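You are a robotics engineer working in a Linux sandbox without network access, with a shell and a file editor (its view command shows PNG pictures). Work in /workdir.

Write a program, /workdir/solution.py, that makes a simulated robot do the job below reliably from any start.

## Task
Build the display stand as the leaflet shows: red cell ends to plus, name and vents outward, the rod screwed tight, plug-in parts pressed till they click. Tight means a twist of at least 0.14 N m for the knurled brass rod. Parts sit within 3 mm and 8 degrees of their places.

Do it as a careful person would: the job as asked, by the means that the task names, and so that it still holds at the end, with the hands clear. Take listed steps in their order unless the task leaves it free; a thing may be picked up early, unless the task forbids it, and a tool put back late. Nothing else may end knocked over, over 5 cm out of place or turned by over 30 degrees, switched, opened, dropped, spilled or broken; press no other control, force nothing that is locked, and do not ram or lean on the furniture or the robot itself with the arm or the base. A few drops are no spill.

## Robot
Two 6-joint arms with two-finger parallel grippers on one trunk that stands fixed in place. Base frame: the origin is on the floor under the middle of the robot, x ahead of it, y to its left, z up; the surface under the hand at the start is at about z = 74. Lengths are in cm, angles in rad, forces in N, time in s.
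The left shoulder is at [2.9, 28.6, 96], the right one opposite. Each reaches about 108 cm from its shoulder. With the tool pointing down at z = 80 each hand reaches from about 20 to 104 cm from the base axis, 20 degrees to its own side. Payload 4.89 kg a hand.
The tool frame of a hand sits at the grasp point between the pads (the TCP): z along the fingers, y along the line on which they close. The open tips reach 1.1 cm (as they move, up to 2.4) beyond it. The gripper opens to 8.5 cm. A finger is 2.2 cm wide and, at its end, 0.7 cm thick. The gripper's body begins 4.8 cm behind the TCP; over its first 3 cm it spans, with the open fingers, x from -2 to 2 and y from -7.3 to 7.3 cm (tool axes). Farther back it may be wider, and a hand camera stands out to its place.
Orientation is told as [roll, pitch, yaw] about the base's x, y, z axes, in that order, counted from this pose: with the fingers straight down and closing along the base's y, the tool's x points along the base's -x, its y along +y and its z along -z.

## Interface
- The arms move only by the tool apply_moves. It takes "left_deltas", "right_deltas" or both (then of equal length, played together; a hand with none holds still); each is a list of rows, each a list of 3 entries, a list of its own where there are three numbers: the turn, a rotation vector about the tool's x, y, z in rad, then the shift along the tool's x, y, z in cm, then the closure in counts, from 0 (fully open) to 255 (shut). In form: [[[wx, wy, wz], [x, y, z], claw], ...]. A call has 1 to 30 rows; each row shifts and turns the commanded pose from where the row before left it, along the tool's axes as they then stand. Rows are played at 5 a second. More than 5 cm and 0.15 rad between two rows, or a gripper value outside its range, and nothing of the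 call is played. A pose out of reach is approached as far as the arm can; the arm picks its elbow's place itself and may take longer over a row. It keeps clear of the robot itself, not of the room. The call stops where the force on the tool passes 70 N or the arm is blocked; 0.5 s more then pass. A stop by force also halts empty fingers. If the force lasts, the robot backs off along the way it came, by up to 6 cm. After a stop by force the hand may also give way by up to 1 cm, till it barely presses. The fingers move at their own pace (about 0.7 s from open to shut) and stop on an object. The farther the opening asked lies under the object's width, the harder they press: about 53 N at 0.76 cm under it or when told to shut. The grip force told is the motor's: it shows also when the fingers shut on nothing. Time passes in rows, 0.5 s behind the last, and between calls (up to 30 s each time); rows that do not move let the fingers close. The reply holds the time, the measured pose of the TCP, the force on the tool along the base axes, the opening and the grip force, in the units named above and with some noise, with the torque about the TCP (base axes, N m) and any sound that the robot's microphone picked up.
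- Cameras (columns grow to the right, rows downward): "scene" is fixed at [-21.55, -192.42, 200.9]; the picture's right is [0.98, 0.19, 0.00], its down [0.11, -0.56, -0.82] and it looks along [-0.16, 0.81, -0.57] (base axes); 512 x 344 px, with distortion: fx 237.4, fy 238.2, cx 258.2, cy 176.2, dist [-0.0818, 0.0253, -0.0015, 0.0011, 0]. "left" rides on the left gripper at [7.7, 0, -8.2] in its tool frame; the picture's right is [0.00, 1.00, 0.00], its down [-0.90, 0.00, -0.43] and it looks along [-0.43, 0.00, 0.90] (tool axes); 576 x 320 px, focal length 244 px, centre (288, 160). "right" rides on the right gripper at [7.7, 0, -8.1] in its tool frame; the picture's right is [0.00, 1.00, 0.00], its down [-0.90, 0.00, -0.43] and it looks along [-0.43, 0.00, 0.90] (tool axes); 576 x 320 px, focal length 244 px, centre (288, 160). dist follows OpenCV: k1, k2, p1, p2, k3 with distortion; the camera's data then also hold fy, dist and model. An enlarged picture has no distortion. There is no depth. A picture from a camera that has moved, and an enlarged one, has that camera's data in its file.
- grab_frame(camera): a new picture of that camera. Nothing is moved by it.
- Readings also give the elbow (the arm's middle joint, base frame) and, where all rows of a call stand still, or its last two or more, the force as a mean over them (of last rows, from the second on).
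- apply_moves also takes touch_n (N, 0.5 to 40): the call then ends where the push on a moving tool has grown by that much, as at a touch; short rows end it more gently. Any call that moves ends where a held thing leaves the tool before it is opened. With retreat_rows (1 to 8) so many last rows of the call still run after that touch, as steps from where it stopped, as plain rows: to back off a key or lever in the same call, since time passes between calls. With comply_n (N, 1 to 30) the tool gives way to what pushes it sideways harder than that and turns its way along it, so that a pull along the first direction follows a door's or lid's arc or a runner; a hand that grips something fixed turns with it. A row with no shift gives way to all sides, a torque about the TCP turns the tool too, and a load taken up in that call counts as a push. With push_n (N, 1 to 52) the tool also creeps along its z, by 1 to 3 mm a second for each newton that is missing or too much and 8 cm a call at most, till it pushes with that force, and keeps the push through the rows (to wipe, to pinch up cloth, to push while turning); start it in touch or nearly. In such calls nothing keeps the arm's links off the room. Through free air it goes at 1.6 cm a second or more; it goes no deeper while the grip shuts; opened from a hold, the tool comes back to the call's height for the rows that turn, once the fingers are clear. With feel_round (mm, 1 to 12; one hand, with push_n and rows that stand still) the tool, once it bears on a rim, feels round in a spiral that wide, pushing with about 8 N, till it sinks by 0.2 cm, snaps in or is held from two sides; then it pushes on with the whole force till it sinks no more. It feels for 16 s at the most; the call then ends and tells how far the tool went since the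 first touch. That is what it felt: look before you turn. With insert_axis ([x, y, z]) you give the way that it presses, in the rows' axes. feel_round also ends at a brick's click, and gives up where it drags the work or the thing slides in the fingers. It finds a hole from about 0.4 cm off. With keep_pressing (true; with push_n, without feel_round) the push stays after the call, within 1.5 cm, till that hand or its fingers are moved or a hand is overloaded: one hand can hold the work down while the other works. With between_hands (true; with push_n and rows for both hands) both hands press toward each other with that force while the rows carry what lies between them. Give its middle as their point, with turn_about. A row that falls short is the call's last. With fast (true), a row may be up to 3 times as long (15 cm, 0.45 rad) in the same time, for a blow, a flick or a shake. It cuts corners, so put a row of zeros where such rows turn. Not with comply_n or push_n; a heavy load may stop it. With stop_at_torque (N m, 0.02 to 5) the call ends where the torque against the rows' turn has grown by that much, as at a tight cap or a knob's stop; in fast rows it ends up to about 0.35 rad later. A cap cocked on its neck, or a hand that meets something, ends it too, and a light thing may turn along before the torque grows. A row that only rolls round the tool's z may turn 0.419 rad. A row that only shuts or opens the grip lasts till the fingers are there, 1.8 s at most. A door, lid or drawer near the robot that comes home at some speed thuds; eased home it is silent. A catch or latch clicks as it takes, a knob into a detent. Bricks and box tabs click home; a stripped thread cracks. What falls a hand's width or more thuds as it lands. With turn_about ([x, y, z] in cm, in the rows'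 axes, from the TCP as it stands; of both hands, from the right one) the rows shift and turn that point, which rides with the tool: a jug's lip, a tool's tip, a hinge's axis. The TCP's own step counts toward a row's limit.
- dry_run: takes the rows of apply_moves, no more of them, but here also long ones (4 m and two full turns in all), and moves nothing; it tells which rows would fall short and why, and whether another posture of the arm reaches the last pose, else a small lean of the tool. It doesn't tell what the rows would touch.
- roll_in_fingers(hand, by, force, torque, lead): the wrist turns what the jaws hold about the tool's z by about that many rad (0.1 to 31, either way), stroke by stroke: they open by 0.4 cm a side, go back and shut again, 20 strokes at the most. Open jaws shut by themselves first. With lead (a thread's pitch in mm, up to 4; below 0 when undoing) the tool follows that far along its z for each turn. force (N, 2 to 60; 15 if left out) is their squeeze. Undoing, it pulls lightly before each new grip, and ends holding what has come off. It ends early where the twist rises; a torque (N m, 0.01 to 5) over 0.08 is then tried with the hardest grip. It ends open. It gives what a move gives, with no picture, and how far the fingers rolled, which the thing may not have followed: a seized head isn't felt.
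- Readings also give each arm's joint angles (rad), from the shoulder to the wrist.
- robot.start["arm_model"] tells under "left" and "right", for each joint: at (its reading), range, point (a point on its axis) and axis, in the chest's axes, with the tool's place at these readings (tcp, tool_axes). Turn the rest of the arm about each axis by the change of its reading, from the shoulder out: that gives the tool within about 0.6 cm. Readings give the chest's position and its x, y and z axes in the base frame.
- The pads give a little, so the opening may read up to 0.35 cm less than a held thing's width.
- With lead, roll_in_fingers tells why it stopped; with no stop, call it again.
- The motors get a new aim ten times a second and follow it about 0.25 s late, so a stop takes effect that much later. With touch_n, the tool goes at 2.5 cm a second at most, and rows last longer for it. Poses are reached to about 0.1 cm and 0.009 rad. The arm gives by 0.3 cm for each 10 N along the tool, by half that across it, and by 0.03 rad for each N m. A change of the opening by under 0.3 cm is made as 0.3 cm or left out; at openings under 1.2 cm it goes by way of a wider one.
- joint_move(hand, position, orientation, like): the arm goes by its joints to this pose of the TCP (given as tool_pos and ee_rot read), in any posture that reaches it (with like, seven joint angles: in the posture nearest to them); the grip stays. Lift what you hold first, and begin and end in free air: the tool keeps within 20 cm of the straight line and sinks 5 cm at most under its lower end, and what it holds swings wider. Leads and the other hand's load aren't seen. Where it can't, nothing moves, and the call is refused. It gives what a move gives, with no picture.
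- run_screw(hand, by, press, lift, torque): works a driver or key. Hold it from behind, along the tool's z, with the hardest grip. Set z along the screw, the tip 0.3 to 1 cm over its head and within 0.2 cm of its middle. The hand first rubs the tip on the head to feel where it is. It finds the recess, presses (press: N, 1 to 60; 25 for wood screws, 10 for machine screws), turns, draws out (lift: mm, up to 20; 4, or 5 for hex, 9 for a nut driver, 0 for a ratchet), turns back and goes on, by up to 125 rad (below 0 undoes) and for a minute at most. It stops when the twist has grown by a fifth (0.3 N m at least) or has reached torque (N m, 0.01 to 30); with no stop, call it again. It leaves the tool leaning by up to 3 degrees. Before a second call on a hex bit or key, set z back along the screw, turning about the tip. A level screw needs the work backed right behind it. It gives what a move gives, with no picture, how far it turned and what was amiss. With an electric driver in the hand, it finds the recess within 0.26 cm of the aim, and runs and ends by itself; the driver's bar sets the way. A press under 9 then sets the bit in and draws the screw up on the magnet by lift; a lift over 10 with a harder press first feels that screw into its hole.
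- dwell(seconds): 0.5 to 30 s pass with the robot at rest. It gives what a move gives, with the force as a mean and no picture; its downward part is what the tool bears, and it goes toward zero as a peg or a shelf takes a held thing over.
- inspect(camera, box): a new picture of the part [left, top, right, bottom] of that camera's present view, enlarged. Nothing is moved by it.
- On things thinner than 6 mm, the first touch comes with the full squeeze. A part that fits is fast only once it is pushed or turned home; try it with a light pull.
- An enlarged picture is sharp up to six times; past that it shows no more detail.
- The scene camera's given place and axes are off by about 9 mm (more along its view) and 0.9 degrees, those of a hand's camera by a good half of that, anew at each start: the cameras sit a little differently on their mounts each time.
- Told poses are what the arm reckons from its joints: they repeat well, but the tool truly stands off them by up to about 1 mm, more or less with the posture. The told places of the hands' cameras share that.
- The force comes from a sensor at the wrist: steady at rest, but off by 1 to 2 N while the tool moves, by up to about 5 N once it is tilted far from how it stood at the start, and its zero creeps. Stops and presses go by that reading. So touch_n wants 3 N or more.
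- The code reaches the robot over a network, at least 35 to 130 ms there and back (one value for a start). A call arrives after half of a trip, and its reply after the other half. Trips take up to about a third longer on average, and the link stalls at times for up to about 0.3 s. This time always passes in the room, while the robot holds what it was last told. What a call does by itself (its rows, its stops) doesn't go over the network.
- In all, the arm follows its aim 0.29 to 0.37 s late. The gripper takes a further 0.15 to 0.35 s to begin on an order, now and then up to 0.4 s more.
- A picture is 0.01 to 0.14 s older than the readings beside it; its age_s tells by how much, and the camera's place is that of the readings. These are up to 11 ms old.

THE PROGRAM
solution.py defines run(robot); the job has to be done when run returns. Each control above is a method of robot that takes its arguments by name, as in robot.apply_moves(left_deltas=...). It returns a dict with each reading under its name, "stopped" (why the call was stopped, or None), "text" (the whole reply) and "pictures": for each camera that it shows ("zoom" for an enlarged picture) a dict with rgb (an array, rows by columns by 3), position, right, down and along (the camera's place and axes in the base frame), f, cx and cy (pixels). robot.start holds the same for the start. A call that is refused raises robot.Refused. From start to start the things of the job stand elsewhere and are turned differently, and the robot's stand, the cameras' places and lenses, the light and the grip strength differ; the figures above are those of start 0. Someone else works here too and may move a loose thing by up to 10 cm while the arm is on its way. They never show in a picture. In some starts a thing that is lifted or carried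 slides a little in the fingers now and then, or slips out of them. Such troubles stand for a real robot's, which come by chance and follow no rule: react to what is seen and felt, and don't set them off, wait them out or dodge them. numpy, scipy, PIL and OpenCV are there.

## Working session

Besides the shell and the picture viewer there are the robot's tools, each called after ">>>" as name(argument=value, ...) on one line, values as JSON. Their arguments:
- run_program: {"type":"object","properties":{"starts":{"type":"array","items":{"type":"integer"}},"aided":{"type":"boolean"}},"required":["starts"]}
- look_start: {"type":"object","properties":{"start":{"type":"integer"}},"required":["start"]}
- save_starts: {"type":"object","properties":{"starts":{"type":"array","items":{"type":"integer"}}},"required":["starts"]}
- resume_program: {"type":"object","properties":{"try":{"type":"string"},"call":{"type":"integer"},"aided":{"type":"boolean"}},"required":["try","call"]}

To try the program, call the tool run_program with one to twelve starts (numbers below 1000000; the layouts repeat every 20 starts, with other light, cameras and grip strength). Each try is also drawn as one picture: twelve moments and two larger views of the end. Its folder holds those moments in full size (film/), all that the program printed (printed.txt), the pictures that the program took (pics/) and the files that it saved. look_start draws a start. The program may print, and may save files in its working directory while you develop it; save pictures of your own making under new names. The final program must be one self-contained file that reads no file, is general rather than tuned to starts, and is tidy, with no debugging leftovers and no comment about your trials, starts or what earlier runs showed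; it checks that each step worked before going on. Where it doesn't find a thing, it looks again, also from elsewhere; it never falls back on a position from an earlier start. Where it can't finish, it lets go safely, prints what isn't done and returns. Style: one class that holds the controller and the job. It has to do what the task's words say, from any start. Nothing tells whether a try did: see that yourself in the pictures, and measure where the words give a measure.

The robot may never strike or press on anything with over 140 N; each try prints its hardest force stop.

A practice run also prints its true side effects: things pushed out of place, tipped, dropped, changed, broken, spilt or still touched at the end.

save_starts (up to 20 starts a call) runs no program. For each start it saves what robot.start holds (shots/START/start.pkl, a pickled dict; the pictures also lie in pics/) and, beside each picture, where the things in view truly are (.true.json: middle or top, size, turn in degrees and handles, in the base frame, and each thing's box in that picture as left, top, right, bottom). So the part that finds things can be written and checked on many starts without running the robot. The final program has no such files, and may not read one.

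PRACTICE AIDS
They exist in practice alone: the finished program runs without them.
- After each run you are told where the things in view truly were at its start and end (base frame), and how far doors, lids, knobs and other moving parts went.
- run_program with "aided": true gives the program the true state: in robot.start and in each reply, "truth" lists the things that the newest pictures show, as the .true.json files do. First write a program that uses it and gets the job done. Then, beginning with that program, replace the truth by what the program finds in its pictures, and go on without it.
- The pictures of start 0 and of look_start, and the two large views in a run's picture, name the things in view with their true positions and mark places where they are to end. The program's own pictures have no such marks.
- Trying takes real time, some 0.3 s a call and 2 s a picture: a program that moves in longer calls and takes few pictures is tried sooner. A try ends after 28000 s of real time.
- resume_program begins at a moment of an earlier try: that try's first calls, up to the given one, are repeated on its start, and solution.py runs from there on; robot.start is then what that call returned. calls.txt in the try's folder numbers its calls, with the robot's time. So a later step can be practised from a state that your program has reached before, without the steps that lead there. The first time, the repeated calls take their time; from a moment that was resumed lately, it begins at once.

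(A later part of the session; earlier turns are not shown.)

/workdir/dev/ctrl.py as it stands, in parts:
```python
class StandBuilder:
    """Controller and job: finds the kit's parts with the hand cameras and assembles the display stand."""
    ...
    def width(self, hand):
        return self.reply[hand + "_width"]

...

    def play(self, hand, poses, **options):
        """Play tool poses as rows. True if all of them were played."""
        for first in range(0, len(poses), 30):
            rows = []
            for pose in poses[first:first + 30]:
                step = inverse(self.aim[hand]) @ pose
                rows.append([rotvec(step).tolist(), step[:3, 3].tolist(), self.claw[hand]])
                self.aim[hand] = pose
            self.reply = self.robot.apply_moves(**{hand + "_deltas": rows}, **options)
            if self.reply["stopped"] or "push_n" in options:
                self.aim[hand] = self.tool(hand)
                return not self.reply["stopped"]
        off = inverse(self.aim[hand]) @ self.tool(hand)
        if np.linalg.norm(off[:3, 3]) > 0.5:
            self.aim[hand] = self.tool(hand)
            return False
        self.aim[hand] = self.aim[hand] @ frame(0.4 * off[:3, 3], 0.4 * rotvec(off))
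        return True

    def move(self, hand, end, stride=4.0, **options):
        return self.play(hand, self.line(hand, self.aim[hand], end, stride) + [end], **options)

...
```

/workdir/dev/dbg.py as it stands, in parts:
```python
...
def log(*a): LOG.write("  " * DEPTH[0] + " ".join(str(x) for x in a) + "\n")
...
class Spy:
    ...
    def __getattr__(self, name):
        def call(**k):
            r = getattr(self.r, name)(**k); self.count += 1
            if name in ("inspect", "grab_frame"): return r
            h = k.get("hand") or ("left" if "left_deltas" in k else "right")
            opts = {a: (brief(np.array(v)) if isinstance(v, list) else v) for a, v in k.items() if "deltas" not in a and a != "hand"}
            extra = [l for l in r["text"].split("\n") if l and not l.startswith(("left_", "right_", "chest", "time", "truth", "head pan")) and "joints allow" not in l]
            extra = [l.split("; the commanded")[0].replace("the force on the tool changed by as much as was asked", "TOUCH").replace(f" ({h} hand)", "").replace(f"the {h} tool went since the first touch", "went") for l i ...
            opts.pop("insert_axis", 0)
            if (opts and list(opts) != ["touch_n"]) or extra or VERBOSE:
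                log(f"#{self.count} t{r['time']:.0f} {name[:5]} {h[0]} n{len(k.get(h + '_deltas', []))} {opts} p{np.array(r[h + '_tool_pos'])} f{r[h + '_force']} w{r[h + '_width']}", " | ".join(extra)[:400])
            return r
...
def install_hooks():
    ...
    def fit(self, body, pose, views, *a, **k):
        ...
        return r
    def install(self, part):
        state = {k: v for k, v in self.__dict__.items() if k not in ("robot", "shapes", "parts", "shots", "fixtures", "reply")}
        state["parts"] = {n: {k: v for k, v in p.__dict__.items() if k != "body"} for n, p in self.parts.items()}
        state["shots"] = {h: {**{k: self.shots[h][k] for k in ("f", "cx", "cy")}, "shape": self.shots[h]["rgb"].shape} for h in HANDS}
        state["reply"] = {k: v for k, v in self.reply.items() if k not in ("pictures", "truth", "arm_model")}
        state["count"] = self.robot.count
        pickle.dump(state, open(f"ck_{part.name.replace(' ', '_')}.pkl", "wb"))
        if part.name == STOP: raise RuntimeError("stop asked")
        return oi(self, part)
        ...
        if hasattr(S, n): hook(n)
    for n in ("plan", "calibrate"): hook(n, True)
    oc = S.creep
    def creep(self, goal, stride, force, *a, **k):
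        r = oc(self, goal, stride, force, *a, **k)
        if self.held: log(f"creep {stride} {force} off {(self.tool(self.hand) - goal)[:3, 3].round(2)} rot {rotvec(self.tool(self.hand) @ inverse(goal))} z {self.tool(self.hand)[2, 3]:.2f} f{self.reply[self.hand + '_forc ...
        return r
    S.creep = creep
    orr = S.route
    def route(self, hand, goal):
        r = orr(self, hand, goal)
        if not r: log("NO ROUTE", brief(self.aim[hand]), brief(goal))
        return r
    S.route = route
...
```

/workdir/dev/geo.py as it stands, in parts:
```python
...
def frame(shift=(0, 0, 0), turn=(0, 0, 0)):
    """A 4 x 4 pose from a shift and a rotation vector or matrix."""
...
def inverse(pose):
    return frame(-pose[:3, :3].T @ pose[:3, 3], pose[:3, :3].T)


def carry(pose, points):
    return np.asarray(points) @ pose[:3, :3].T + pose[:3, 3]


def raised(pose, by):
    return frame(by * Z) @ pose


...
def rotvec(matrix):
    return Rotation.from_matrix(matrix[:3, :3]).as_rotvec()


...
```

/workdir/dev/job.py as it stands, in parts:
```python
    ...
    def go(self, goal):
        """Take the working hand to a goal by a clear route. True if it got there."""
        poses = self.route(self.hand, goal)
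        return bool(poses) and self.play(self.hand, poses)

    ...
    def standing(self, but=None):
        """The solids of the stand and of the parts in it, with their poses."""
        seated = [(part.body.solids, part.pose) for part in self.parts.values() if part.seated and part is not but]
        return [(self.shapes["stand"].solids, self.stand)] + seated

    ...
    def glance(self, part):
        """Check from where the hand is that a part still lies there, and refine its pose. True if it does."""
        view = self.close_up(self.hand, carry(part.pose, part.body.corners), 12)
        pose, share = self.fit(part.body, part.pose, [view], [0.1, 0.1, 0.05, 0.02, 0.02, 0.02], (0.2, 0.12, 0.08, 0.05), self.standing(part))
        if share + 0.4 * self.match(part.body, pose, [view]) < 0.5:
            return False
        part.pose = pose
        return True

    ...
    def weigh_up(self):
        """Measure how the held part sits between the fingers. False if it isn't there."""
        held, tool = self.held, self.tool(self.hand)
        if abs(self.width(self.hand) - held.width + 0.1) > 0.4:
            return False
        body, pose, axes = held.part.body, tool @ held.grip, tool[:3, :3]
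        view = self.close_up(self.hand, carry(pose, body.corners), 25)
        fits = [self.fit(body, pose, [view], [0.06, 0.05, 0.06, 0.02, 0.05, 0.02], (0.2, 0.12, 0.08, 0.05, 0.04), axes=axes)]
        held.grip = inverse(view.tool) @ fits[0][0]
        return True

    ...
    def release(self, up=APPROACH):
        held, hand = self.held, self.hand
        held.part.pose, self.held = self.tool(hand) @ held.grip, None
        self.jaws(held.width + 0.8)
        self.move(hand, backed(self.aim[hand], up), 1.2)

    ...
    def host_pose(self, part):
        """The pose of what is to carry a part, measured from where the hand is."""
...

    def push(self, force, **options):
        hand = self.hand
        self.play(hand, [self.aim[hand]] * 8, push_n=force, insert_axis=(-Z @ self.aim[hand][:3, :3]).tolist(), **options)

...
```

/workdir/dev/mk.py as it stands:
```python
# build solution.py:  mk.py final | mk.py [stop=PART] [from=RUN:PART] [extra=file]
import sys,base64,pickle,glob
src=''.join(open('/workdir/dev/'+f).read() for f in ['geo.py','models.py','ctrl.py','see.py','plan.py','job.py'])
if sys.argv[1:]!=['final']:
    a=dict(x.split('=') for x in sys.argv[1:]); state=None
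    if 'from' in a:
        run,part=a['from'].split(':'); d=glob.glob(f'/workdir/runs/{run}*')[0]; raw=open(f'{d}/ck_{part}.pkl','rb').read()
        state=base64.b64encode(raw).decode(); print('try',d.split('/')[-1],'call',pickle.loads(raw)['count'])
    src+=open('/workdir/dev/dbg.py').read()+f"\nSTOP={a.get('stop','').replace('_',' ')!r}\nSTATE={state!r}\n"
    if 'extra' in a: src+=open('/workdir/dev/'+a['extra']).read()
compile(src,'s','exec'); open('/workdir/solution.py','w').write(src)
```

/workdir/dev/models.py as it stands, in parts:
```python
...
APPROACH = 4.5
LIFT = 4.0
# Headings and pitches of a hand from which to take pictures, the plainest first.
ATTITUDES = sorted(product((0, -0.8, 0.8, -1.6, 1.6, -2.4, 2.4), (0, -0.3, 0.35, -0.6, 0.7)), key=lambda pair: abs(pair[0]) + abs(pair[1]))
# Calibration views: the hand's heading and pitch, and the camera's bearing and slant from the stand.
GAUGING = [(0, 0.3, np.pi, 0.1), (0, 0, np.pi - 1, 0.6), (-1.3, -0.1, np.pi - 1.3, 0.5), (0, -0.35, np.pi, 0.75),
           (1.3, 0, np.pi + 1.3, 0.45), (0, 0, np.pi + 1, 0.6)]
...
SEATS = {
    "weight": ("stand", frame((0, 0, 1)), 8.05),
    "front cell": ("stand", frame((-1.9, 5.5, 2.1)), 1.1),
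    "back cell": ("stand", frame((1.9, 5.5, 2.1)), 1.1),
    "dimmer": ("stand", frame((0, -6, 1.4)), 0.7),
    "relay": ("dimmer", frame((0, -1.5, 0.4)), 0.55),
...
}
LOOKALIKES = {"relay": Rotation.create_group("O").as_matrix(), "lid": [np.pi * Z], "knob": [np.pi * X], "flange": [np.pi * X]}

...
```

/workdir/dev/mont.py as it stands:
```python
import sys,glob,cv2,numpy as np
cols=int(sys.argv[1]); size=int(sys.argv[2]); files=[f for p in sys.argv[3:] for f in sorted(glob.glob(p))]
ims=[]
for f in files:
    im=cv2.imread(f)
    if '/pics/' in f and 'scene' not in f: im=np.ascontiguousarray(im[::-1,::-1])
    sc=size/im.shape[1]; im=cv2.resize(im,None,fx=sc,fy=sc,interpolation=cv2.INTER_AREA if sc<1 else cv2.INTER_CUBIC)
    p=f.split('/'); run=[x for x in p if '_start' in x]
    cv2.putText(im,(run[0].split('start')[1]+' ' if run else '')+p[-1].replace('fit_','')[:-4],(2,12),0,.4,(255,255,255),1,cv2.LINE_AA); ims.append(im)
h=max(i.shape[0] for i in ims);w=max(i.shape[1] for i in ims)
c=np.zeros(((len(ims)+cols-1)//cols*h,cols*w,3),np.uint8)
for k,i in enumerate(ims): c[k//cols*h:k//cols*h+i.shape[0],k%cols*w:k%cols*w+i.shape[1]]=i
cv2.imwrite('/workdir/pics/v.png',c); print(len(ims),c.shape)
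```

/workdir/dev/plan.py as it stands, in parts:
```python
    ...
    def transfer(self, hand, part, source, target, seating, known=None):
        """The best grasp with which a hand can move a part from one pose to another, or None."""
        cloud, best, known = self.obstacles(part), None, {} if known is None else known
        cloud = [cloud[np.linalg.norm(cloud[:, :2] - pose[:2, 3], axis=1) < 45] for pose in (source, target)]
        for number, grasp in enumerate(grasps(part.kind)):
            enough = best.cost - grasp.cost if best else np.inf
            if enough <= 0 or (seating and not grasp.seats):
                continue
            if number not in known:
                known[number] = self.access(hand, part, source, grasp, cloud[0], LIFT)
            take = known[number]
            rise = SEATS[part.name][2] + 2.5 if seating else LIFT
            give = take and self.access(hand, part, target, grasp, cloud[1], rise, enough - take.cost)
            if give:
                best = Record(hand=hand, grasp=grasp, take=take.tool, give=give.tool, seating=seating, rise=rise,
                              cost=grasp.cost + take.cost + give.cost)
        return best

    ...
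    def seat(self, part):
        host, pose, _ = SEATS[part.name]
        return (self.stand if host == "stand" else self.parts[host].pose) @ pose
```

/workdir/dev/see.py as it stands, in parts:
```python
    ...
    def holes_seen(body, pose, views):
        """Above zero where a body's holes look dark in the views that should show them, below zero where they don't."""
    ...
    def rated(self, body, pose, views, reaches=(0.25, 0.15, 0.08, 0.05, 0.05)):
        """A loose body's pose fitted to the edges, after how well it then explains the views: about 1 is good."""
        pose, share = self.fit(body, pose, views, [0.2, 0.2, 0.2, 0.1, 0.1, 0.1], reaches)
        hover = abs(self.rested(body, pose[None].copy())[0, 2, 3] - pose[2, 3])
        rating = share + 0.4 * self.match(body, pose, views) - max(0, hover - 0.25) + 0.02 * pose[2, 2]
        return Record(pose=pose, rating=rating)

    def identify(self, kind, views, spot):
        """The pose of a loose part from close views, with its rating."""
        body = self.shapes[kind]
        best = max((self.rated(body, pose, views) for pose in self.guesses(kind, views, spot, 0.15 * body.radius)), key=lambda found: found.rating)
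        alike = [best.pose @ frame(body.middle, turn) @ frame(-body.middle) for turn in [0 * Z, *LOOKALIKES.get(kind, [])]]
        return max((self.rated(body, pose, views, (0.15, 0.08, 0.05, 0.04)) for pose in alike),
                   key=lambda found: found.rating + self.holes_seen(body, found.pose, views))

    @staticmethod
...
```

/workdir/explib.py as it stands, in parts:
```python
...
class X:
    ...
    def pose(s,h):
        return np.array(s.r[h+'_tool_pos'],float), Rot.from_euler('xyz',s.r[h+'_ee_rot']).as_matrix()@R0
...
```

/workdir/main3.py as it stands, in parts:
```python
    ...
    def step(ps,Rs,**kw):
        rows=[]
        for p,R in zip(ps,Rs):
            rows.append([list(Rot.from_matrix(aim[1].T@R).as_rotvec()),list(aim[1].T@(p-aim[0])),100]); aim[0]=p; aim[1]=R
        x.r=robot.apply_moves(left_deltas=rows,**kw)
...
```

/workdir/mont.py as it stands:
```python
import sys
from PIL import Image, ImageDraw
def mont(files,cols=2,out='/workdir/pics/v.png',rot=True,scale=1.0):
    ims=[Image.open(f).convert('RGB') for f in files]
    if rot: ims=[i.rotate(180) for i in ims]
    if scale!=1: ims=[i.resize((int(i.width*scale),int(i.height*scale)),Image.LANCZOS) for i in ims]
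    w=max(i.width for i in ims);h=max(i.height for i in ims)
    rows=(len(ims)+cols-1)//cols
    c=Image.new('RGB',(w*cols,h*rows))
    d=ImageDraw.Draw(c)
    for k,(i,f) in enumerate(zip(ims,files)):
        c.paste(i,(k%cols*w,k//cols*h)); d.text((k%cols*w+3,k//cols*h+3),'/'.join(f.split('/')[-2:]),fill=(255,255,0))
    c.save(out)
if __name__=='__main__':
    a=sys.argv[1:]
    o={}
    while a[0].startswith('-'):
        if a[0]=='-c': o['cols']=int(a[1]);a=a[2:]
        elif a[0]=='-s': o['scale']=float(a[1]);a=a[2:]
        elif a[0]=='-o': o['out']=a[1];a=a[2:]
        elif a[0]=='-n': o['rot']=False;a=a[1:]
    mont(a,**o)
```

View /workdir/runs/013_start0/film.png

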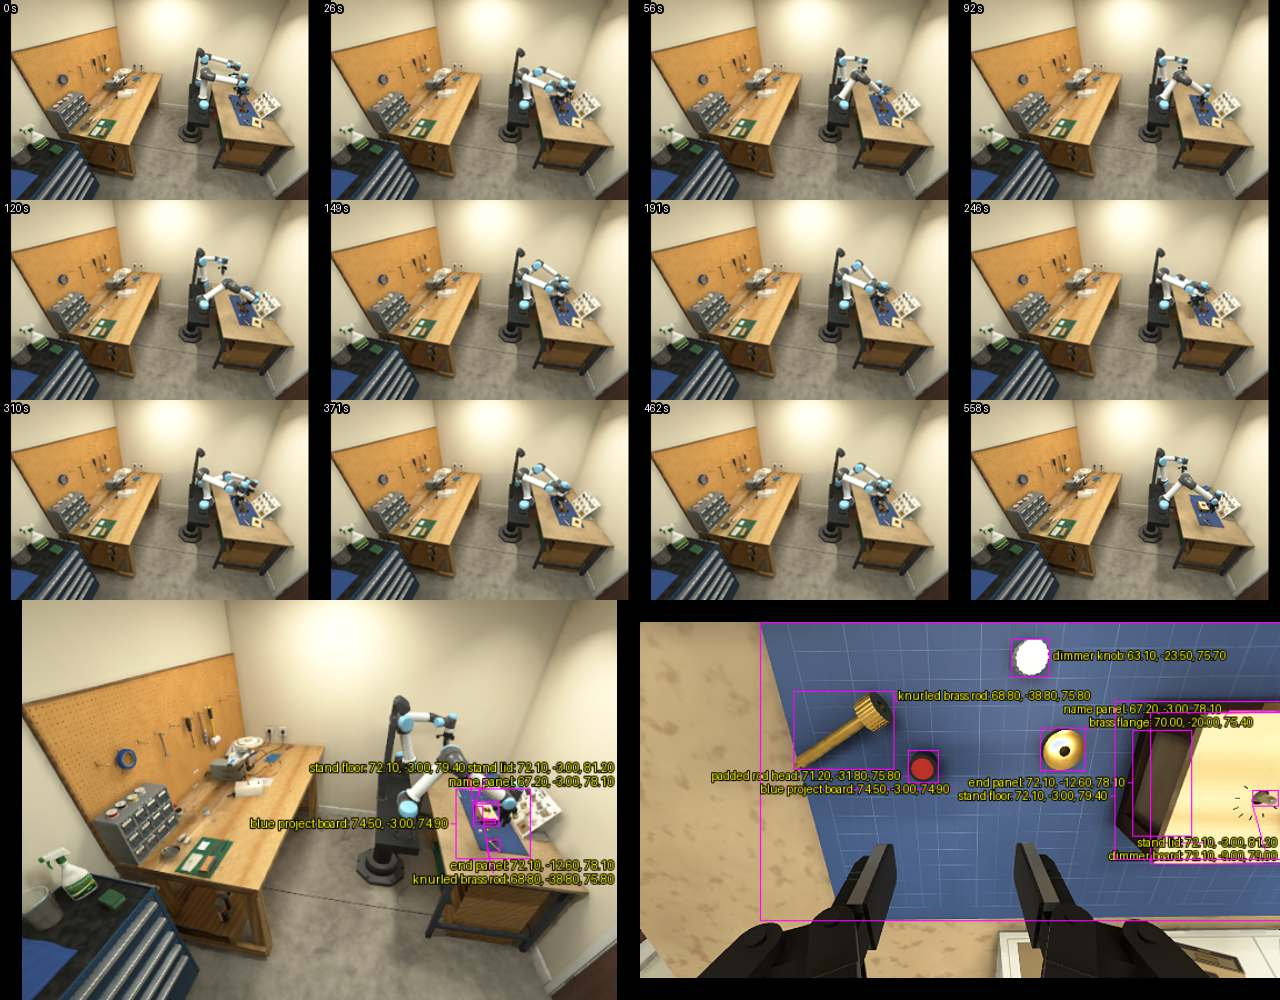

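```bash
cd /workdir/runs && cut -c1-200 013_start4/log.txt | grep -v -e "study" -e "^      -> [01]" -e "plan " -e "glance" -e "creep 0.1 4" -e "^ *pick" -e "^install"| sed 's/^ *//; s/ apply / /' | sed -n '/insert weight/,$p' | grep -v -e "weigh_up. [cel]" | head -90
```

```text
insert weight @60
fit[weigh_up] weight #62 share 0.72 match -0.31 moved [-.007 -.002 -.042] [. -. -.]
fit[host_pose] stand #63 share 0.84 match 0.73 moved [.037 -.021 -.017] [-. . -.]
creep 0.08 4 off [.05 . .02] rot [-.002 -.001 -.002] z 86.40 f[-1.4, -2.2, -1.4]
creep 0.3 8 off [-.01 -.03 -.04] rot [-.002 -.001 -.002] z 79.19 f[-1.6, -3.0, -0.9]
#67 t118 l n9 {'touch_n': 6} p[61.45 -8.89 78.84] f[-1.0, -2.3, 0.6] w3.96 stopped in row 9: TOUCH
creep 0.08 6 off [.01 .01 .21] rot [-.001 -.002 -.004] z 78.84 f[-1.0, -2.3, 0.6]
-> 1.08 <[45. 16.72 74.75] 8> 5s
insert front cell @84
fit[host_pose] stand #87 share 0.79 match 0.44 moved [.017 .062 -.009] [-. . .001]
#89 t151 l n14 {'touch_n': 4} p[60.1 -2.48 79.75] f[-0.6, -0.4, 1.3] w1.45 stopped in row 14: TOUCH
creep 0.08 4 off [.04 -.05 .12] rot [. .002 .] z 79.75 f[-0.6, -0.4, 1.3]
#90 t158 l n8 {'push_n': 30, 'feel_round': 3} p[60.12 -2.49 79.06] f[-0.6, -0.5, 2.0] w1.39 went: [0.0, -0.02, -0.64] | heard: snap | stopped in row 8: it sank and bears again, or is held fr
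-> 1.24 <[51.38 -10.62 75.59] 1> 5s
insert back cell @107
fit[host_pose] stand #110 share 0.75 match 0.64 moved [-.069 -.034 .013] [-. . -.001]
#112 t192 l n14 {'touch_n': 4} p[63.91 -2.42 79.87] f[-0.7, 1.2, 0.1] w1.39 stopped in row 13: TOUCH
creep 0.08 4 off [.03 .07 .28] rot [.002 .005 .002] z 79.87 f[-0.7, 1.2, 0.1]
#113 t195 l n8 {'push_n': 30, 'feel_round': 3} p[63.9 -2.38 79.08] f[-1.1, -0.2, 1.2] w1.39 went: [-0.04, 0.04, -0.77] | heard: snap | stopped in row 8: it sank and bears again, or is held f
-> 0.97 <[47.65 28.27 76.02] 93> 5s
fit[weigh_up] dimmer #130 share 0.75 match 0.56 moved [.017 .005 .007] [-. .004 -.012]
set_down <[41.93 -1.98 73.97] 0> @130
fit[weigh_up] dimmer #132 share 0.81 match -0.00 moved [-.018 -.026 -.03] [-.005 -.003 .002]
creep 0.45 6 off [-.02 .06 -.03] rot [-.002 .001 -.007] z 79.24 f[-2.4, -2.6, 4.0]
#134 t228 l n11 {'touch_n': 3} p[40.24 -3.19 78.82] f[-2.9, -3.1, 3.2] w0.89 stopped in row 10: TOUCH
creep 0.08 3 off [.04 .06 .35] rot [-. .001 -.006] z 78.82 f[-2.9, -3.1, 3.2]
-> 1.06 <[41.97 -1.97 74.03] 0> 4s
fit[weigh_up] dimmer #149 share 0.59 match 0.11 moved [.063 .038 .021] [-.001 -.002 .001]
insert dimmer @149
fit[weigh_up] dimmer #151 share 0.60 match 0.21 moved [-.005 -.004 .022] [-. .001 -.003]
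fit[host_pose] stand #152 share 0.76 match 0.44 moved [.01 .023 -.007] [. . -.]
#154 t262 l n14 {'touch_n': 4} p[61.99 -12.48 79.78] f[-0.8, -0.7, 0.6] w2.01 stopped in row 12: TOUCH
creep 0.08 4 off [. .08 .18] rot [. -.001 -.004] z 79.78 f[-0.8, -0.7, 0.6]
#155 t279 l n8 {'push_n': 30, 'feel_round': 3} p[61.81 -12.49 79.71] f[-0.3, 3.0, 6.1] w2.01 went: [-0.21, 0.03, -0.02]
#156 t281 l n8 {'push_n': 30} p[61.88 -12.49 79.7] f[-3.4, 6.1, 29.8] w2.01 
-> 1.26 <[60.92 25.51 74.89] 0> 5s
fit[weigh_up] relay #173 share 0.79 match 0.54 moved [. -.058 -.059] [.022 .003 .004]
insert relay @173
fit[weigh_up] relay #176 share 0.96 match 0.90 moved [-.001 -.073 .056] [-.023 .011 -.007]
fit[host_pose] dimmer #177 share 0.66 match 0.61 moved [.089 -.196 .01] [-.001 -. .006]
#179 t321 l n14 {'touch_n': 4} p[61.88 -15.64 80.22] f[-0.1, 0.1, 0.0] w1.49 stopped in row 11: TOUCH
creep 0.08 4 off [-.03 .06 .38] rot [-.003 . -.001] z 80.22 f[-0.1, 0.1, 0.0]
#180 t330 l n8 {'push_n': 30, 'feel_round': 3} p[61.62 -15.54 79.65] f[-0.6, 0.2, 0.8] w1.49 went: [-0.24, 0.09, -0.44] | heard: snap | stopped in row 8: it sank and bears again, or is held 
-> 1.21 <[66.95 17.52 75.06] 1> 5s
insert name panel @197
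fit[host_pose] stand #200 share 0.78 match 0.36 moved [-.081 .058 -.02] [. . -.006]
creep 0.08 4 off [. .08 -.03] rot [-. -.003 -.001] z 84.54 f[2.7, -0.8, 1.2]
creep 0.3 8 off [. .03 .01] rot [.002 .001 -.001] z 81.08 f[2.6, -0.8, 1.9]
#204 t373 l n9 {'touch_n': 6} p[57.01 -10.71 80.9] f[-0.2, 0.7, 2.1] w0.59 stopped in row 7: TOUCH
creep 0.08 6 off [. . .43] rot [.012 -.002 -.001] z 80.90 f[-0.2, 0.7, 2.1]
#205 t375 l n8 {'push_n': 10} p[57. -10.7 80.89] f[0.4, 0.5, 10.0] w0.59 
-> 1.19 <[71.97 17.53 74.91] 1> 7s
insert vent panel @223
fit[host_pose] stand #227 share 0.60 match 0.23 moved [-.053 -.018 -.007] [-. . -.005]
#229 t416 l n14 {'touch_n': 4} p[66.58 -5.05 85.37] f[-0.4, 0.1, 1.6] w0.59 stopped in row 7: TOUCH
creep 0.08 4 off [-.03 -.05 .79] rot [-.007 .004 -.004] z 85.37 f[-0.4, 0.1, 1.6]
#230 t417 l n8 {'push_n': 10, 'feel_round': 3} p[66.58 -5.02 84.85] f[-0.4, -0.2, -0.4] w0.0 stopped in row 5: the held thing left the tool
#231 t419 l n8 {'push_n': 10} p[66.57 -4.99 82.67] f[-2.7, 1.7, 10.6] w0.0 
-> 1.11 <[76.97 23.01 74.94] 1> 5s
insert left panel @248
fit[host_pose] stand #251 share 0.75 match 0.23 moved [.044 -.033 .01] [. -. .002]
#253 t452 l n14 {'touch_n': 4} p[62.14 1.74 85.5] f[-0.5, -0.9, 0.5] w0.59 stopped in row 11: TOUCH
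creep 0.08 4 off [.1 .04 .47] rot [-.002 -.002 -.003] z 85.50 f[-0.5, -0.9, 0.5]
#254 t458 l n8 {'push_n': 10, 'feel_round': 3} p[62.04 1.7 85.55] f[0.1, -0.2, 0.1] w0.59 went: [-0.09, -0.04, 0.04] | stopped in row 8: it sank and bears again, or is held from two sides
#255 t460 l n8 {'push_n': 10} p[62.08 1.66 85.48] f[-3.2, 0.7, 10.2] w0.59 
-> 1.16 <[76.96 11.51 74.97] 0> 6s
insert right panel @272
fit[host_pose] stand #275 share 0.69 match 0.11 moved [-.039 -.002 .006] [-. . .001]
creep 0.08 4 off [.02 .06 -.05] rot [-.004 -.001 -.002] z 85.01 f[0.1, -0.5, -0.6]
#278 t499 l n13 {'touch_n': 8} p[61.84 -17.53 82.05] f[-0.4, 0.3, -0.6] w0.59 stopped in row 13: TOUCH
creep 0.3 8 off [-.04 -.04 .49] rot [.005 -.008 -.002] z 82.05 f[-0.4, 0.3, -0.6]
#279 t501 l n15 {'touch_n': 6} p[61.84 -17.54 81.91] f[-0.9, 0.3, 0.5] w0.59 stopped in row 8: TOUCH
creep 0.08 6 off [-.04 -.05 .95] rot [.003 -.01 -.002] z 81.91 f[-0.9, 0.3, 0.5]
#280 t504 l n8 {'push_n': 10} p[61.81 -17.54 81.87] f[-3.5, 2.5, 9.7] w0.59 
-> 1.16 <[76.6 -42.15 74.81] 0> 4s
insert lid @298
fit[host_pose] stand #301 share 0.00 match -0.61 moved [. . .] [. . .]
creep 0.08 4 off [.14 .03 .07] rot [-.003 .003 -.001] z 86.39 f[0.3, 0.5, -1.4]
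#304 t544 r n11 {'touch_n': 8} p[61.98 -8.01 85.33] f[-0.2, 0.3, 0.5] w4.79 stopped in row 7: TOUCH
creep 0.3 8 off [.13 .01 1.76] rot [.004 -.006 -.001] z 85.33 f[-0.2, 0.3, 0.5]
#305 t546 r n30 {'touch_n': 6} p[61.98 -8. 85.33] f[0.4, 0.3, 0.0] w4.79 stopped in row 5: TOUCH
creep 0.08 6 off [.13 .02 2.36] rot [.004 -.006 -.001] z 85.33 f[0.4, 0.3, 0.0]
#306 t548 r n8 {'push_n': 10} p[61.98 -8. 85.33] f[-1.8, -1.1, 8.7] w4.79 
-> 1.20 <[59.98 -25.05 74.91] 0> 5s
END
```

```bash
cd /workdir/dev && python3 mont.py 4 320 '../runs/013_start0/fit_01[3-8]*' '../runs/013_start4/fit_01[68]*'
```

```text
18 (1600, 1280, 3)
```

View /workdir/pics/v.png

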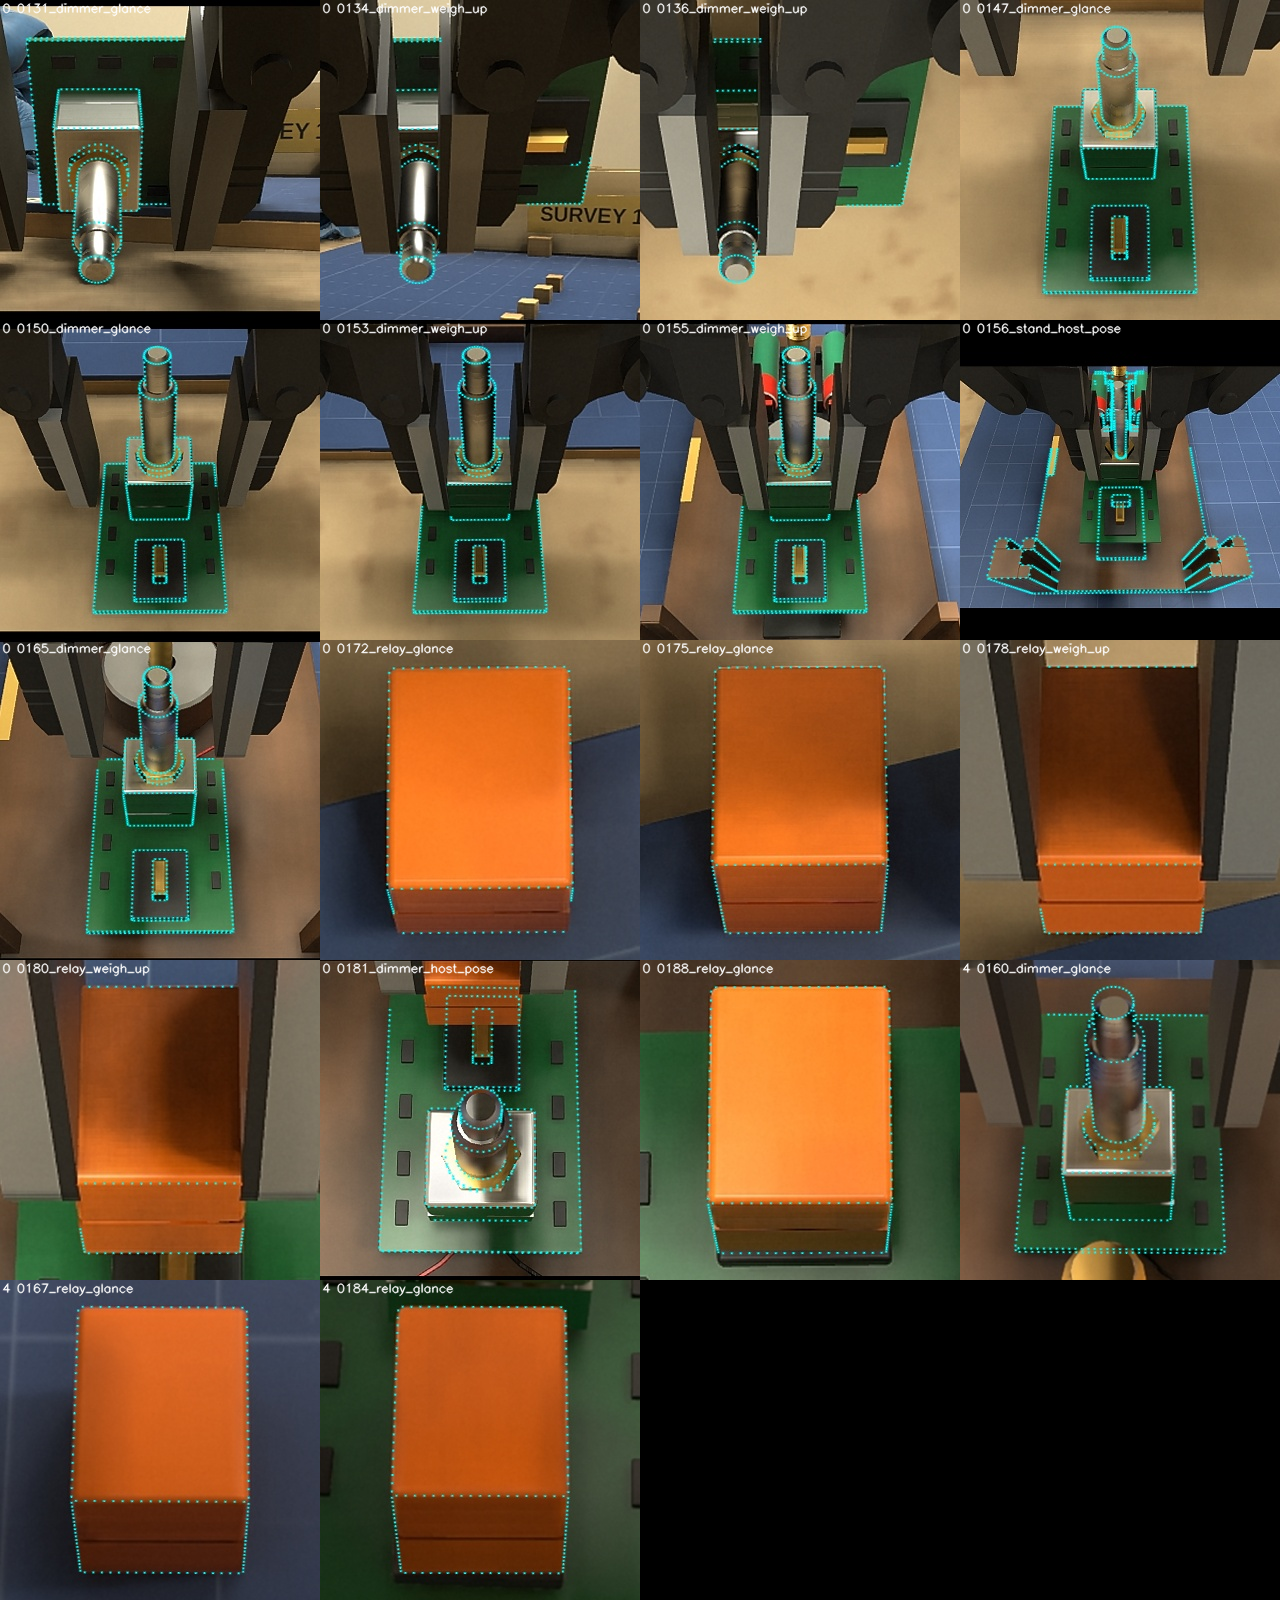

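```bash
cd /workdir/dev && cat > exp1.py <<'E'
def insert(self, part, goal):
    hand, (name, seat, entry) = self.hand, SEATS[part.name]
    relative = inverse(self.stand) @ goal
    self.go(raised(goal @ inverse(self.held.grip), entry + 2.5)); self.weigh_up()
    tool = self.host_pose(part) @ relative @ inverse(self.held.grip)
    R = self.robot.r
    def state(tag):
        off = inverse(tool) @ self.tool(hand)
        T = np.array(self.reply[hand + "_wrist_torque"]) @ tool[:3, :3]; F = np.array(self.reply[hand + "_force"]) @ tool[:3, :3]
        print(tag, "off", off[:3, 3].round(2), "rot", rotvec(off), "F", F.round(1), "T", T.round(2), (self.reply["stopped"] or "")[:30], file=OUT, flush=True)
    for dx, dy in [(0, 0), (.06, 0), (.12, 0), (.2, 0), (-.06, 0), (-.12, 0), (-.2, 0), (0, .05), (0, .1), (0, .16), (0, -.05), (0, -.1), (0, -.16)]:
        t = tool @ frame((dx, dy, 0))
        self.move(hand, raised(t, entry + 0.6), 1.0)
        self.play(hand, [raised(t, entry + .6 - .1 * k) for k in range(1, 21)], touch_n=3.5)
        state(f"{dx} {dy}")
    self.move(hand, raised(tool, entry + 2.5), 1.0); self.weigh_up()
    tool = self.host_pose(part) @ relative @ inverse(self.held.grip)
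    self.move(hand, raised(tool, entry + 0.3), 1.0)
    for k in range(4):
        self.play(hand, [self.aim[hand]] * 6, push_n=5, comply_n=1); state("comply")
    self.release(); part.seated = True
    return True
OUT = open("exp.txt", "w")
StandBuilder.insert = insert
E
python3 mk.py stop=right_panel from=013_start0:vent_panel extra=exp1.py
```

```text
try 013_start0 call 213
```

>>> resume_program(try="013_start0", call=213)

```text
start 0: the program ran to its end; ended at 584 s after 104 calls; force stops 0; side effects: none; picture: runs/014_start0/film.png
truly, at the start (base frame, cm): ballast weight middle [60.6, -4.8, 75.7], turned -97.0 degrees; name panel middle [77.0, 22.5, 77.1], turned -90.0 degrees; vent panel middle [82.0, 22.5, 77.1], turned -90.0 degrees; end panel middle [87.0, 28.0, 77.1], turned -90.0 degrees; end panel middle [87.0, 16.5, 77.1], turned -90.0 degrees; stand lid middle [83.1, -34.2, 75.8], turned -110.0 degrees; brass flange middle [70.0, -20.0, 75.4], turned -90.0 degrees; green cell middle [62.2, 11.8, 75.6], turned 53.0 degrees; green cell middle [66.9, 21.0, 75.6], turned -90.0 degrees; dimmer board middle [56.2, 22.3, 75.5], turned -68.0 degrees; orange relay middle [89.9, 34.7, 75.7], turned -15.0 degrees; knurled brass rod middle [68.8, -38.8, 75.8], turned 4.0 degrees; padded rod head middle [71.2, -31.8, 75.8], turned -154.0 degrees; dimmer knob middle [63.1, -23.5, 75.7], turned 113.0 degrees; stand floor middle [72.0, -3.0, 79.4], turned -90.0 degrees
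truly, at the end (base frame, cm): ballast weight middle [72.1, -3.1, 76.7], turned -164.0 degrees; name panel middle [67.2, -3.0, 78.1], turned 90.0 degrees; vent panel middle [76.8, -3.1, 78.1], turned 90.0 degrees; end panel middle [72.1, 6.6, 78.1], turned 180.0 degrees; end panel middle [87.0, 16.5, 77.1], turned -90.0 degrees; stand lid middle [83.1, -34.2, 75.8], turned -110.0 degrees; brass flange middle [70.0, -20.0, 75.4], turned -90.0 degrees; green cell middle [73.9, 2.5, 77.0], turned -90.0 degrees; green cell middle [70.1, 2.5, 77.0], turned -90.0 degrees; dimmer board middle [72.0, -9.0, 79.0], turned -90.0 degrees; orange relay middle [72.0, -10.5, 77.8], turned -90.0 degrees; knurled brass rod middle [68.8, -38.8, 75.8], turned 4.0 degrees; padded rod head middle [71.2, -31.8, 75.8], turned -154.0 degrees; dimmer knob middle [63.1, -23.5, 75.7], turned 113.0 degrees; stand floor middle [72.0, -3.0, 79.4], turned -90.0 degrees; blue project board middle [74.5, -3.0, 74.9], turned -90.0 degrees
Stopped: stop asked
real 223s
```

```bash
cd /workdir/runs && cat 014_start0/exp.txt; grep -e insert -e host_pose -e weigh_up 014_start0/log.txt | cut -c1-150
```

```text
0 0 off [-.2 .02 -3.04] rot [-.002 -.004 .] F [1.6 -.4 -.5] T [-.04 -.15 -.02] 
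0.06 0 off [-.18 . -2.98] rot [.005 .003 .] F [.9 -.3 -.1] T [-.06 -.13 -.02] 
0.12 0 off [-.16 -.02 -2.98] rot [.001 .003 .] F [.9 .1 -.3] T [-. -.14 -.01] 
0.2 0 off [-.05 -.06 -4.59] rot [.001 .001 .] F [1.3 -.6 -.3] T [-.05 -.13 .03] stopped in row 8 (left hand): 
-0.06 0 off [-.24 .02 -3.59] rot [-.001 -.004 .001] F [1.8 -.1 -.1] T [.01 -.08 .01] stopped in row 17 (left hand):
-0.12 0 off [-.32 -. -4.14] rot [.001 .003 .] F [1.7 .2 -.8] T [-. -.18 -.03] stopped in row 11 (left hand):
-0.2 0 off [-.34 -.02 -4.19] rot [-. -.005 .] F [1.7 -.1 -.9] T [-.02 -.18 -.01] stopped in row 12 (left hand):
0 0.05 off [-.22 .01 -3.] rot [.001 .003 .] F [1. -.2 -.2] T [-.03 -.13 -.01] 
0 0.1 off [-.24 .05 -3.15] rot [.001 .003 .] F [1.4 -.6 -.5] T [-.06 -.15 -.02] stopped in row 20 (left hand):
0 0.16 off [-.26 .16 -4.61] rot [-.005 -.007 -.005] F [.6 -.1 -1.5] T [-.02 -.31 .01] stopped in row 8 (left hand): 
0 -0.05 off [-.21 -.05 -3.02] rot [-. .006 .002] F [1. -.2 -.1] T [-.05 -.16 -.03] 
0 -0.1 off [-.25 -.07 -3.96] rot [-.002 .006 .] F [.4 .4 .2] T [-.07 -.06 -.02] stopped in row 12 (left hand):
0 -0.16 off [-.2 -.19 -4.56] rot [.007 -.009 .] F [.5 -.1 -1.4] T [. -.3 .01] stopped in row 9 (left hand): 
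comply off [-.23 -.03 -3.61] rot [-.001 .004 -.003] F [.4 -.4 -.4] T [-.02 -.08 .01] 
comply off [-.16 -.04 -2.5] rot [-.001 .004 -.003] F [.5 -.1 -.1] T [-.02 -.09 -.01] 
comply off [-.12 -.03 -1.64] rot [-.001 .002 -.001] F [1.2 -.8 -.3] T [-.03 -.14 .03] 
comply off [-.08 -.01 -.75] rot [-.001 .002 -.001] F [1.7 -.6 -.4] T [.01 -.14 .06] 
0 0 off [-.03 .03 -4.17] rot [-.001 . .002] F [.3 -. .1] T [-.11 .03 -.09] stopped in row 11 (left hand):
0.06 0 off [.08 -.09 -4.42] rot [-.002 -.002 .003] F [-. -.4 -.7] T [-.1 -.03 .02] stopped in row 10 (left hand):
0.12 0 off [.1 . -2.98] rot [-.001 . -.005] F [-.1 -.2 -.2] T [-.16 .02 -.03] 
0.2 0 off [.13 .03 -4.29] rot [. .003 -.] F [-.2 -.4 -.5] T [-.1 .01 -.04] stopped in row 10 (left hand):
-0.06 0 off [-.02 -.05 -4.36] rot [-.003 -.005 .001] F [-.2 .3 -.4] T [-.08 .05 .] stopped in row 9 (left hand): 
-0.12 0 off [-.22 .01 -4.21] rot [.002 .005 -.006] F [.2 -.3 .] T [-.16 .04 -.03] stopped in row 11 (left hand):
-0.2 0 off [-.21 -.02 -4.31] rot [-.002 .002 -.] F [.3 .5 -.7] T [-.16 -.03 -.05] stopped in row 10 (left hand):
0 0.05 off [-. .04 -3.82] rot [-.002 .002 -.] F [-.1 .1 -.5] T [-.12 .03 -.03] stopped in row 14 (left hand):
0 0.1 off [.04 .06 -3.83] rot [.005 -.008 -.] F [-.1 -.5 .2] T [-.06 .07 -.01] stopped in row 14 (left hand):
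0 0.16 off [-.18 .12 -4.29] rot [-.002 .001 -.] F [-1. -.9 -.5] T [-.11 -.03 .] stopped in row 11 (left hand):
0 -0.05 off [-.03 -.1 -4.42] rot [-.002 .003 -.] F [-.1 -.3 -.5] T [-.09 .02 .01] stopped in row 9 (left hand): 
0 -0.1 off [. -.07 -4.35] rot [-.005 -.004 .002] F [-.2 -.2 .4] T [-.19 .02 .01] stopped in row 10 (left hand):
0 -0.16 off [.01 -.24 -4.5] rot [.004 .003 .002] F [-.4 -.7 -.8] T [-.14 .08 .] stopped in row 8 (left hand): 
comply off [-.02 .03 -3.84] rot [.004 -. -.007] F [2. -.2 -2.5] T [-.15 -.02 -.03] 
comply off [.03 .02 -2.93] rot [.004 -. -.007] F [-.4 -.6 -.3] T [-.09 .06 .] 
comply off [.03 .06 -1.76] rot [.004 -. -.007] F [.1 -.4 -.1] T [-.1 .02 -.01] 
comply off [.03 .03 -.55] rot [.004 -. -.007] F [-.2 -.3 -.4] T [-.07 .03 -.01] 
    fit[weigh_up] long panel #226 share 1.00 match 0.03 moved [-.008 .005 .008] [-.032 -.003 -.003]
  insert vent panel @226
    fit[weigh_up] long panel #228 share 1.00 match 0.10 moved [.001 .011 .024] [-.001 .001 -.]
    fit[host_pose] stand #229 share 0.85 match 0.24 moved [-.014 .053 -.002] [. . .001]
    fit[weigh_up] long panel #257 share 1.00 match 0.13 moved [-. -.027 .015] [.001 . .001]
    fit[host_pose] stand #258 share 0.84 match 0.23 moved [-.032 -.021 -.004] [. . .002]
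    fit[weigh_up] end panel #278 share 0.87 match 0.13 moved [-.007 -.018 .035] [.001 -.006 .003]
  insert left panel @278
    fit[weigh_up] end panel #280 share 0.94 match 0.15 moved [-.023 .011 -.004] [.007 .002 .008]
    fit[host_pose] stand #281 share 0.87 match 0.15 moved [.044 -.017 -.003] [. -. -.002]
    fit[weigh_up] end panel #309 share 0.90 match 0.14 moved [-.019 -.013 -.021] [-.002 .004 -.002]
    fit[host_pose] stand #310 share 0.86 match 0.14 moved [.004 -.003 -.009] [. -. -.001]
```

```bash
cd /workdir/dev && python3 - <<'E'
s=open('ctrl.py').read()
old=s[s.index("    def play(self"):s.index("    def move(self")]
new='''    def play(self, hand, poses, **options):
        """Play tool poses as rows, and keep track of the pose that the arm aims at. True if all of them were played."""
        for first in range(0, len(poses), 30):
            path = [self.aim[hand]] + poses[first:first + 30]
            steps = [inverse(a) @ b for a, b in zip(path, path[1:])]
            rows = [[rotvec(step).tolist(), step[:3, 3].tolist(), self.claw[hand]] for step in steps]
            self.reply = self.robot.apply_moves(**{hand + "_deltas": rows}, **options)
            self.aim[hand] = path[-1]
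            if self.reply["stopped"] or np.linalg.norm((self.tool(hand) - path[-1])[:3, 3]) > 0.5:
                self.aim[hand] = self.tool(hand)
                return False
        off = inverse(self.aim[hand]) @ self.tool(hand)
        self.aim[hand] = self.aim[hand] @ frame(0.4 * off[:3, 3], 0.4 * rotvec(off))
        return True

'''
s=s.replace(old,new)
open('ctrl.py','w').write(s)
s=open('see.py').read()
s=s.replace('''        return max((self.rated(body, pose, views, (0.15, 0.08, 0.05, 0.04)) for pose in alike),
                   key=lambda found: found.rating + self.holes_seen(body, found.pose, views))
''','''        best = max((self.rated(body, pose, views, (0.15, 0.08, 0.05, 0.04)) for pose in alike),
                   key=lambda found: found.rating + self.holes_seen(body, found.pose, views))
        upright = abs(best.pose[2, :3]).argmax()
        up = best.pose[:3, upright] * np.sign(best.pose[2, upright])
        if up[2] > np.cos(0.05):
            middle = carry(best.pose, body.middle)
            level = frame(middle, np.cross(up, Z)) @ frame(-middle) @ best.pose
            best.pose = self.fit(body, level, views, [0.1, 0.1, 0.05, 1e-4, 1e-4, 0.05], (0.08, 0.05, 0.04))[0]
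        return best
''')
open('see.py','w').write(s)
s=open('models.py').read()
s=s.replace('''LIFT = 4.0
''','''LIFT = 4.0
HOVER = 3.5
GIVE = 0.03
TWIST = 0.22
''')
s=s.replace('''LOOKALIKES =''','''PLUG_INS = ("cell", "dimmer", "relay", "knob", "head")
LOOKALIKES =''')
open('models.py','w').write(s)
s=open('plan.py').read()
s=s.replace("SEATS[part.name][2] + 2.5","SEATS[part.name][2] + HOVER")
open('plan.py','w').write(s)
s=open('job.py').read()
s=s.replace("[0.1, 0.1, 0.05, 0.02, 0.02, 0.02], (0.2, 0.12, 0.08, 0.05), self.standing(part))","[0.1, 0.1, 0.03, 0.002, 0.002, 0.02], (0.2, 0.12, 0.08, 0.05), self.standing(part))")
s=s.replace("[0.06, 0.05, 0.06, 0.02, 0.05, 0.02]","[0.04, 0.05, 0.04, 0.01, 0.003, 0.01]")
old=s[s.index("    def push(self"):s.index("    def install(self")]
new='''    def holding(self):
        return abs(self.width(self.hand) - self.held.width + 0.1) < 0.4

    def settle(self, tool):
        """Come down to a pose, if need be several times, till the held part stands truly over its place."""
        corners = carry(self.held.grip, self.held.part.body.corners)
        self.move(self.hand, tool, 1.0)
        for _ in range(4):
            if np.abs(carry(self.tool(self.hand), corners) - carry(tool, corners))[:, :2].max() > 0.045:
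                self.play(self.hand, [raised(tool, 0.4), raised(tool, 0.2), tool, tool])

    def push(self, force, rows=8, **options):
        """Push straight down with a force. True if something clicked."""
        hand = self.hand
        self.play(hand, [self.aim[hand]] * rows, push_n=force, insert_axis=(-Z @ self.aim[hand][:3, :3]).tolist(), **options)
        self.aim[hand] = raised(self.tool(hand), -GIVE * max(0, self.reply[hand + "_force"][2]))
        return "snap" in self.reply["text"]

    def ease(self):
        self.move(self.hand, self.tool(self.hand))

    def height_over(self, tool):
        return (self.tool(self.hand) - tool)[2, 3]

    def slide_home(self, tool):
        stalls = 0
        while self.height_over(tool) > 0.25 and stalls < 4 and self.holding():
            before = self.height_over(tool)
            self.push(6 + 2 * stalls, int(min(30, 6 + 7 * before)), comply_n=1)
            if before - self.height_over(tool) < 0.1:
                stalls += 1
                if stalls == 2:
                    self.push(10, feel_round=2)

    def plug_in(self, tool):
        if self.push(4, comply_n=1) or any(self.push(force) for force in (20, 35, 50)):
            return True
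        self.ease()
        return self.height_over(tool) > 0.2 and self.push(50, feel_round=2.5)

    def screw(self):
        hand = self.hand
        self.push(4, 12, comply_n=1)
        self.ease()
        for _ in range(4):
            self.reply = self.robot.roll_in_fingers(hand=hand, by=20, force=30, torque=TWIST, lead=1.25)
            self.aim[hand] = self.tool(hand)
            if self.reply["stopped"]:
                break

    def insert(self, part, goal):
        hand, (name, seat, entry) = self.hand, SEATS[part.name]
        host = self.parts[name].pose if name in self.parts else self.stand
        relative = inverse(host) @ goal
        if not self.go(raised(goal @ inverse(self.held.grip), entry + HOVER)) or not self.weigh_up():
            return False
        tool = self.host_pose(part) @ relative @ inverse(self.held.grip)
        self.settle(raised(tool, entry + 0.35))
        if part.kind in PLUG_INS:
            self.plug_in(tool)
        elif part.kind == "rod":
            self.screw()
        else:
            self.slide_home(tool)
        self.ease()
        print(part.name, (self.tool(hand) - tool)[:3, 3].round(2), end="; ")
        self.release()
        part.pose = self.seat(part) @ inverse(seat) @ relative
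        self.glance(part)
        part.seated = True
        return True

'''
s=s.replace(old,new)
open('job.py','w').write(s)
s=open('dbg.py').read()
s=s.replace('''    orr = S.route''','''    ost = S.settle
    def settle(self, tool):
        n = self.robot.count; ost(self, tool); self.robot.ref = tool
        log(f"settle x{self.robot.count - n} off {(self.tool(self.hand) - tool)[:3, 3].round(2)} rot {rotvec(self.tool(self.hand) @ inverse(tool))} p{tool[:3, 3].round(2)}")
    S.settle = settle
    orr = S.route''')
s=s.replace('''opts.pop("insert_axis", 0)''','''opts.pop("insert_axis", 0)
            if name == "roll_in_fingers": log({a: v for a, v in r.items() if not a.startswith(("left", "chest", "text", "pictures")) and "joint" not in a})''')
s=s.replace('''{opts} p{''','''{" ".join(a[:4] + str(v) for a, v in opts.items())} p{''')
open('dbg.py','w').write(s)
E
cat > lg.sh <<'E'
#!/bin/bash
# lg.sh RUN [from-pattern]: compact log
cut -c1-${W:-190} /workdir/runs/$1/log.txt | grep -v -e "study" -e "^ *-> [01]" -e "^ *plan " -e "^ *pick" -e "^install" -e "fit.gauge" -e "^ *calibrate" | sed 's/^ *//; s/ apply / /; s/share //; s/match //; s/moved //' | sed -n "/${2:-.}/,\$p"
E
chmod +x lg.sh; python3 mk.py stop=none from=013_start0:weight
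```

```text
try 013_start0 call 46
```

>>> resume_program(try="013_start0", call=46)

```text
start 0: the program ran to its end; ended at 822 s after 373 calls; force stops 0; side effects: none; picture: runs/015_start0/film.png
truly, at the start (base frame, cm): ballast weight middle [60.6, -4.8, 75.7], turned -97.0 degrees; name panel middle [77.0, 22.5, 77.1], turned -90.0 degrees; vent panel middle [82.0, 22.5, 77.1], turned -90.0 degrees; end panel middle [87.0, 28.0, 77.1], turned -90.0 degrees; end panel middle [87.0, 16.5, 77.1], turned -90.0 degrees; stand lid middle [83.1, -34.2, 75.8], turned -110.0 degrees; brass flange middle [70.0, -20.0, 75.4], turned -90.0 degrees; green cell middle [62.2, 11.8, 75.6], turned 53.0 degrees; green cell middle [66.9, 21.0, 75.6], turned -90.0 degrees; dimmer board middle [56.2, 22.3, 75.5], turned -68.0 degrees; orange relay middle [89.9, 34.7, 75.7], turned -15.0 degrees; knurled brass rod middle [68.8, -38.8, 75.8], turned 4.0 degrees; padded rod head middle [71.2, -31.8, 75.8], turned -154.0 degrees; dimmer knob middle [63.1, -23.5, 75.7], turned 113.0 degrees; stand floor middle [72.0, -3.0, 79.4], turned -90.0 degrees
truly, at the end (base frame, cm): ballast weight middle [72.1, -3.0, 76.7], turned -161.0 degrees; name panel middle [67.3, -3.1, 78.1], turned -90.0 degrees; vent panel middle [76.9, -3.0, 78.1], turned -90.0 degrees; end panel middle [72.1, 6.6, 78.1], turned 0.0 degrees; end panel middle [72.1, -12.6, 78.1], turned -180.0 degrees; stand lid middle [72.0, -3.0, 81.2], turned -90.0 degrees; brass flange middle [72.0, -3.0, 82.6], turned -90.0 degrees; green cell middle [74.0, 2.5, 77.0], turned -90.0 degrees; green cell middle [70.2, 2.5, 77.0], turned -90.0 degrees; dimmer board middle [72.1, -9.0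, 79.0], turned -90.0 degrees; orange relay middle [72.1, -10.5, 77.5], turned -90.0 degrees; knurled brass rod middle [72.1, -3.0, 88.1], turned 117.0 degrees; padded rod head middle [72.1, -3.0, 93.1], turned -132.0 degrees; dimmer knob middle [72.1, -7.7, 81.8], turned 44.0 degrees
weight [.04 -.02 .01]; front cell [.04 . .01]; back cell [.05 .03 .06]; dimmer [.04 -.04 .03]; relay [.04 -.05 -.13]; name panel [.03 . .09]; vent panel [.05 .04 .14]; left panel [-.01 .04 .15]; right panel [-. -.03 .05]; lid [-.08 -.01 -.04]; flange [-. .03 -.06]; rod [.03 .05 -.04]; knob [.03 -.02 -.15]; head [.07 .03 -.32]; real 840s
```

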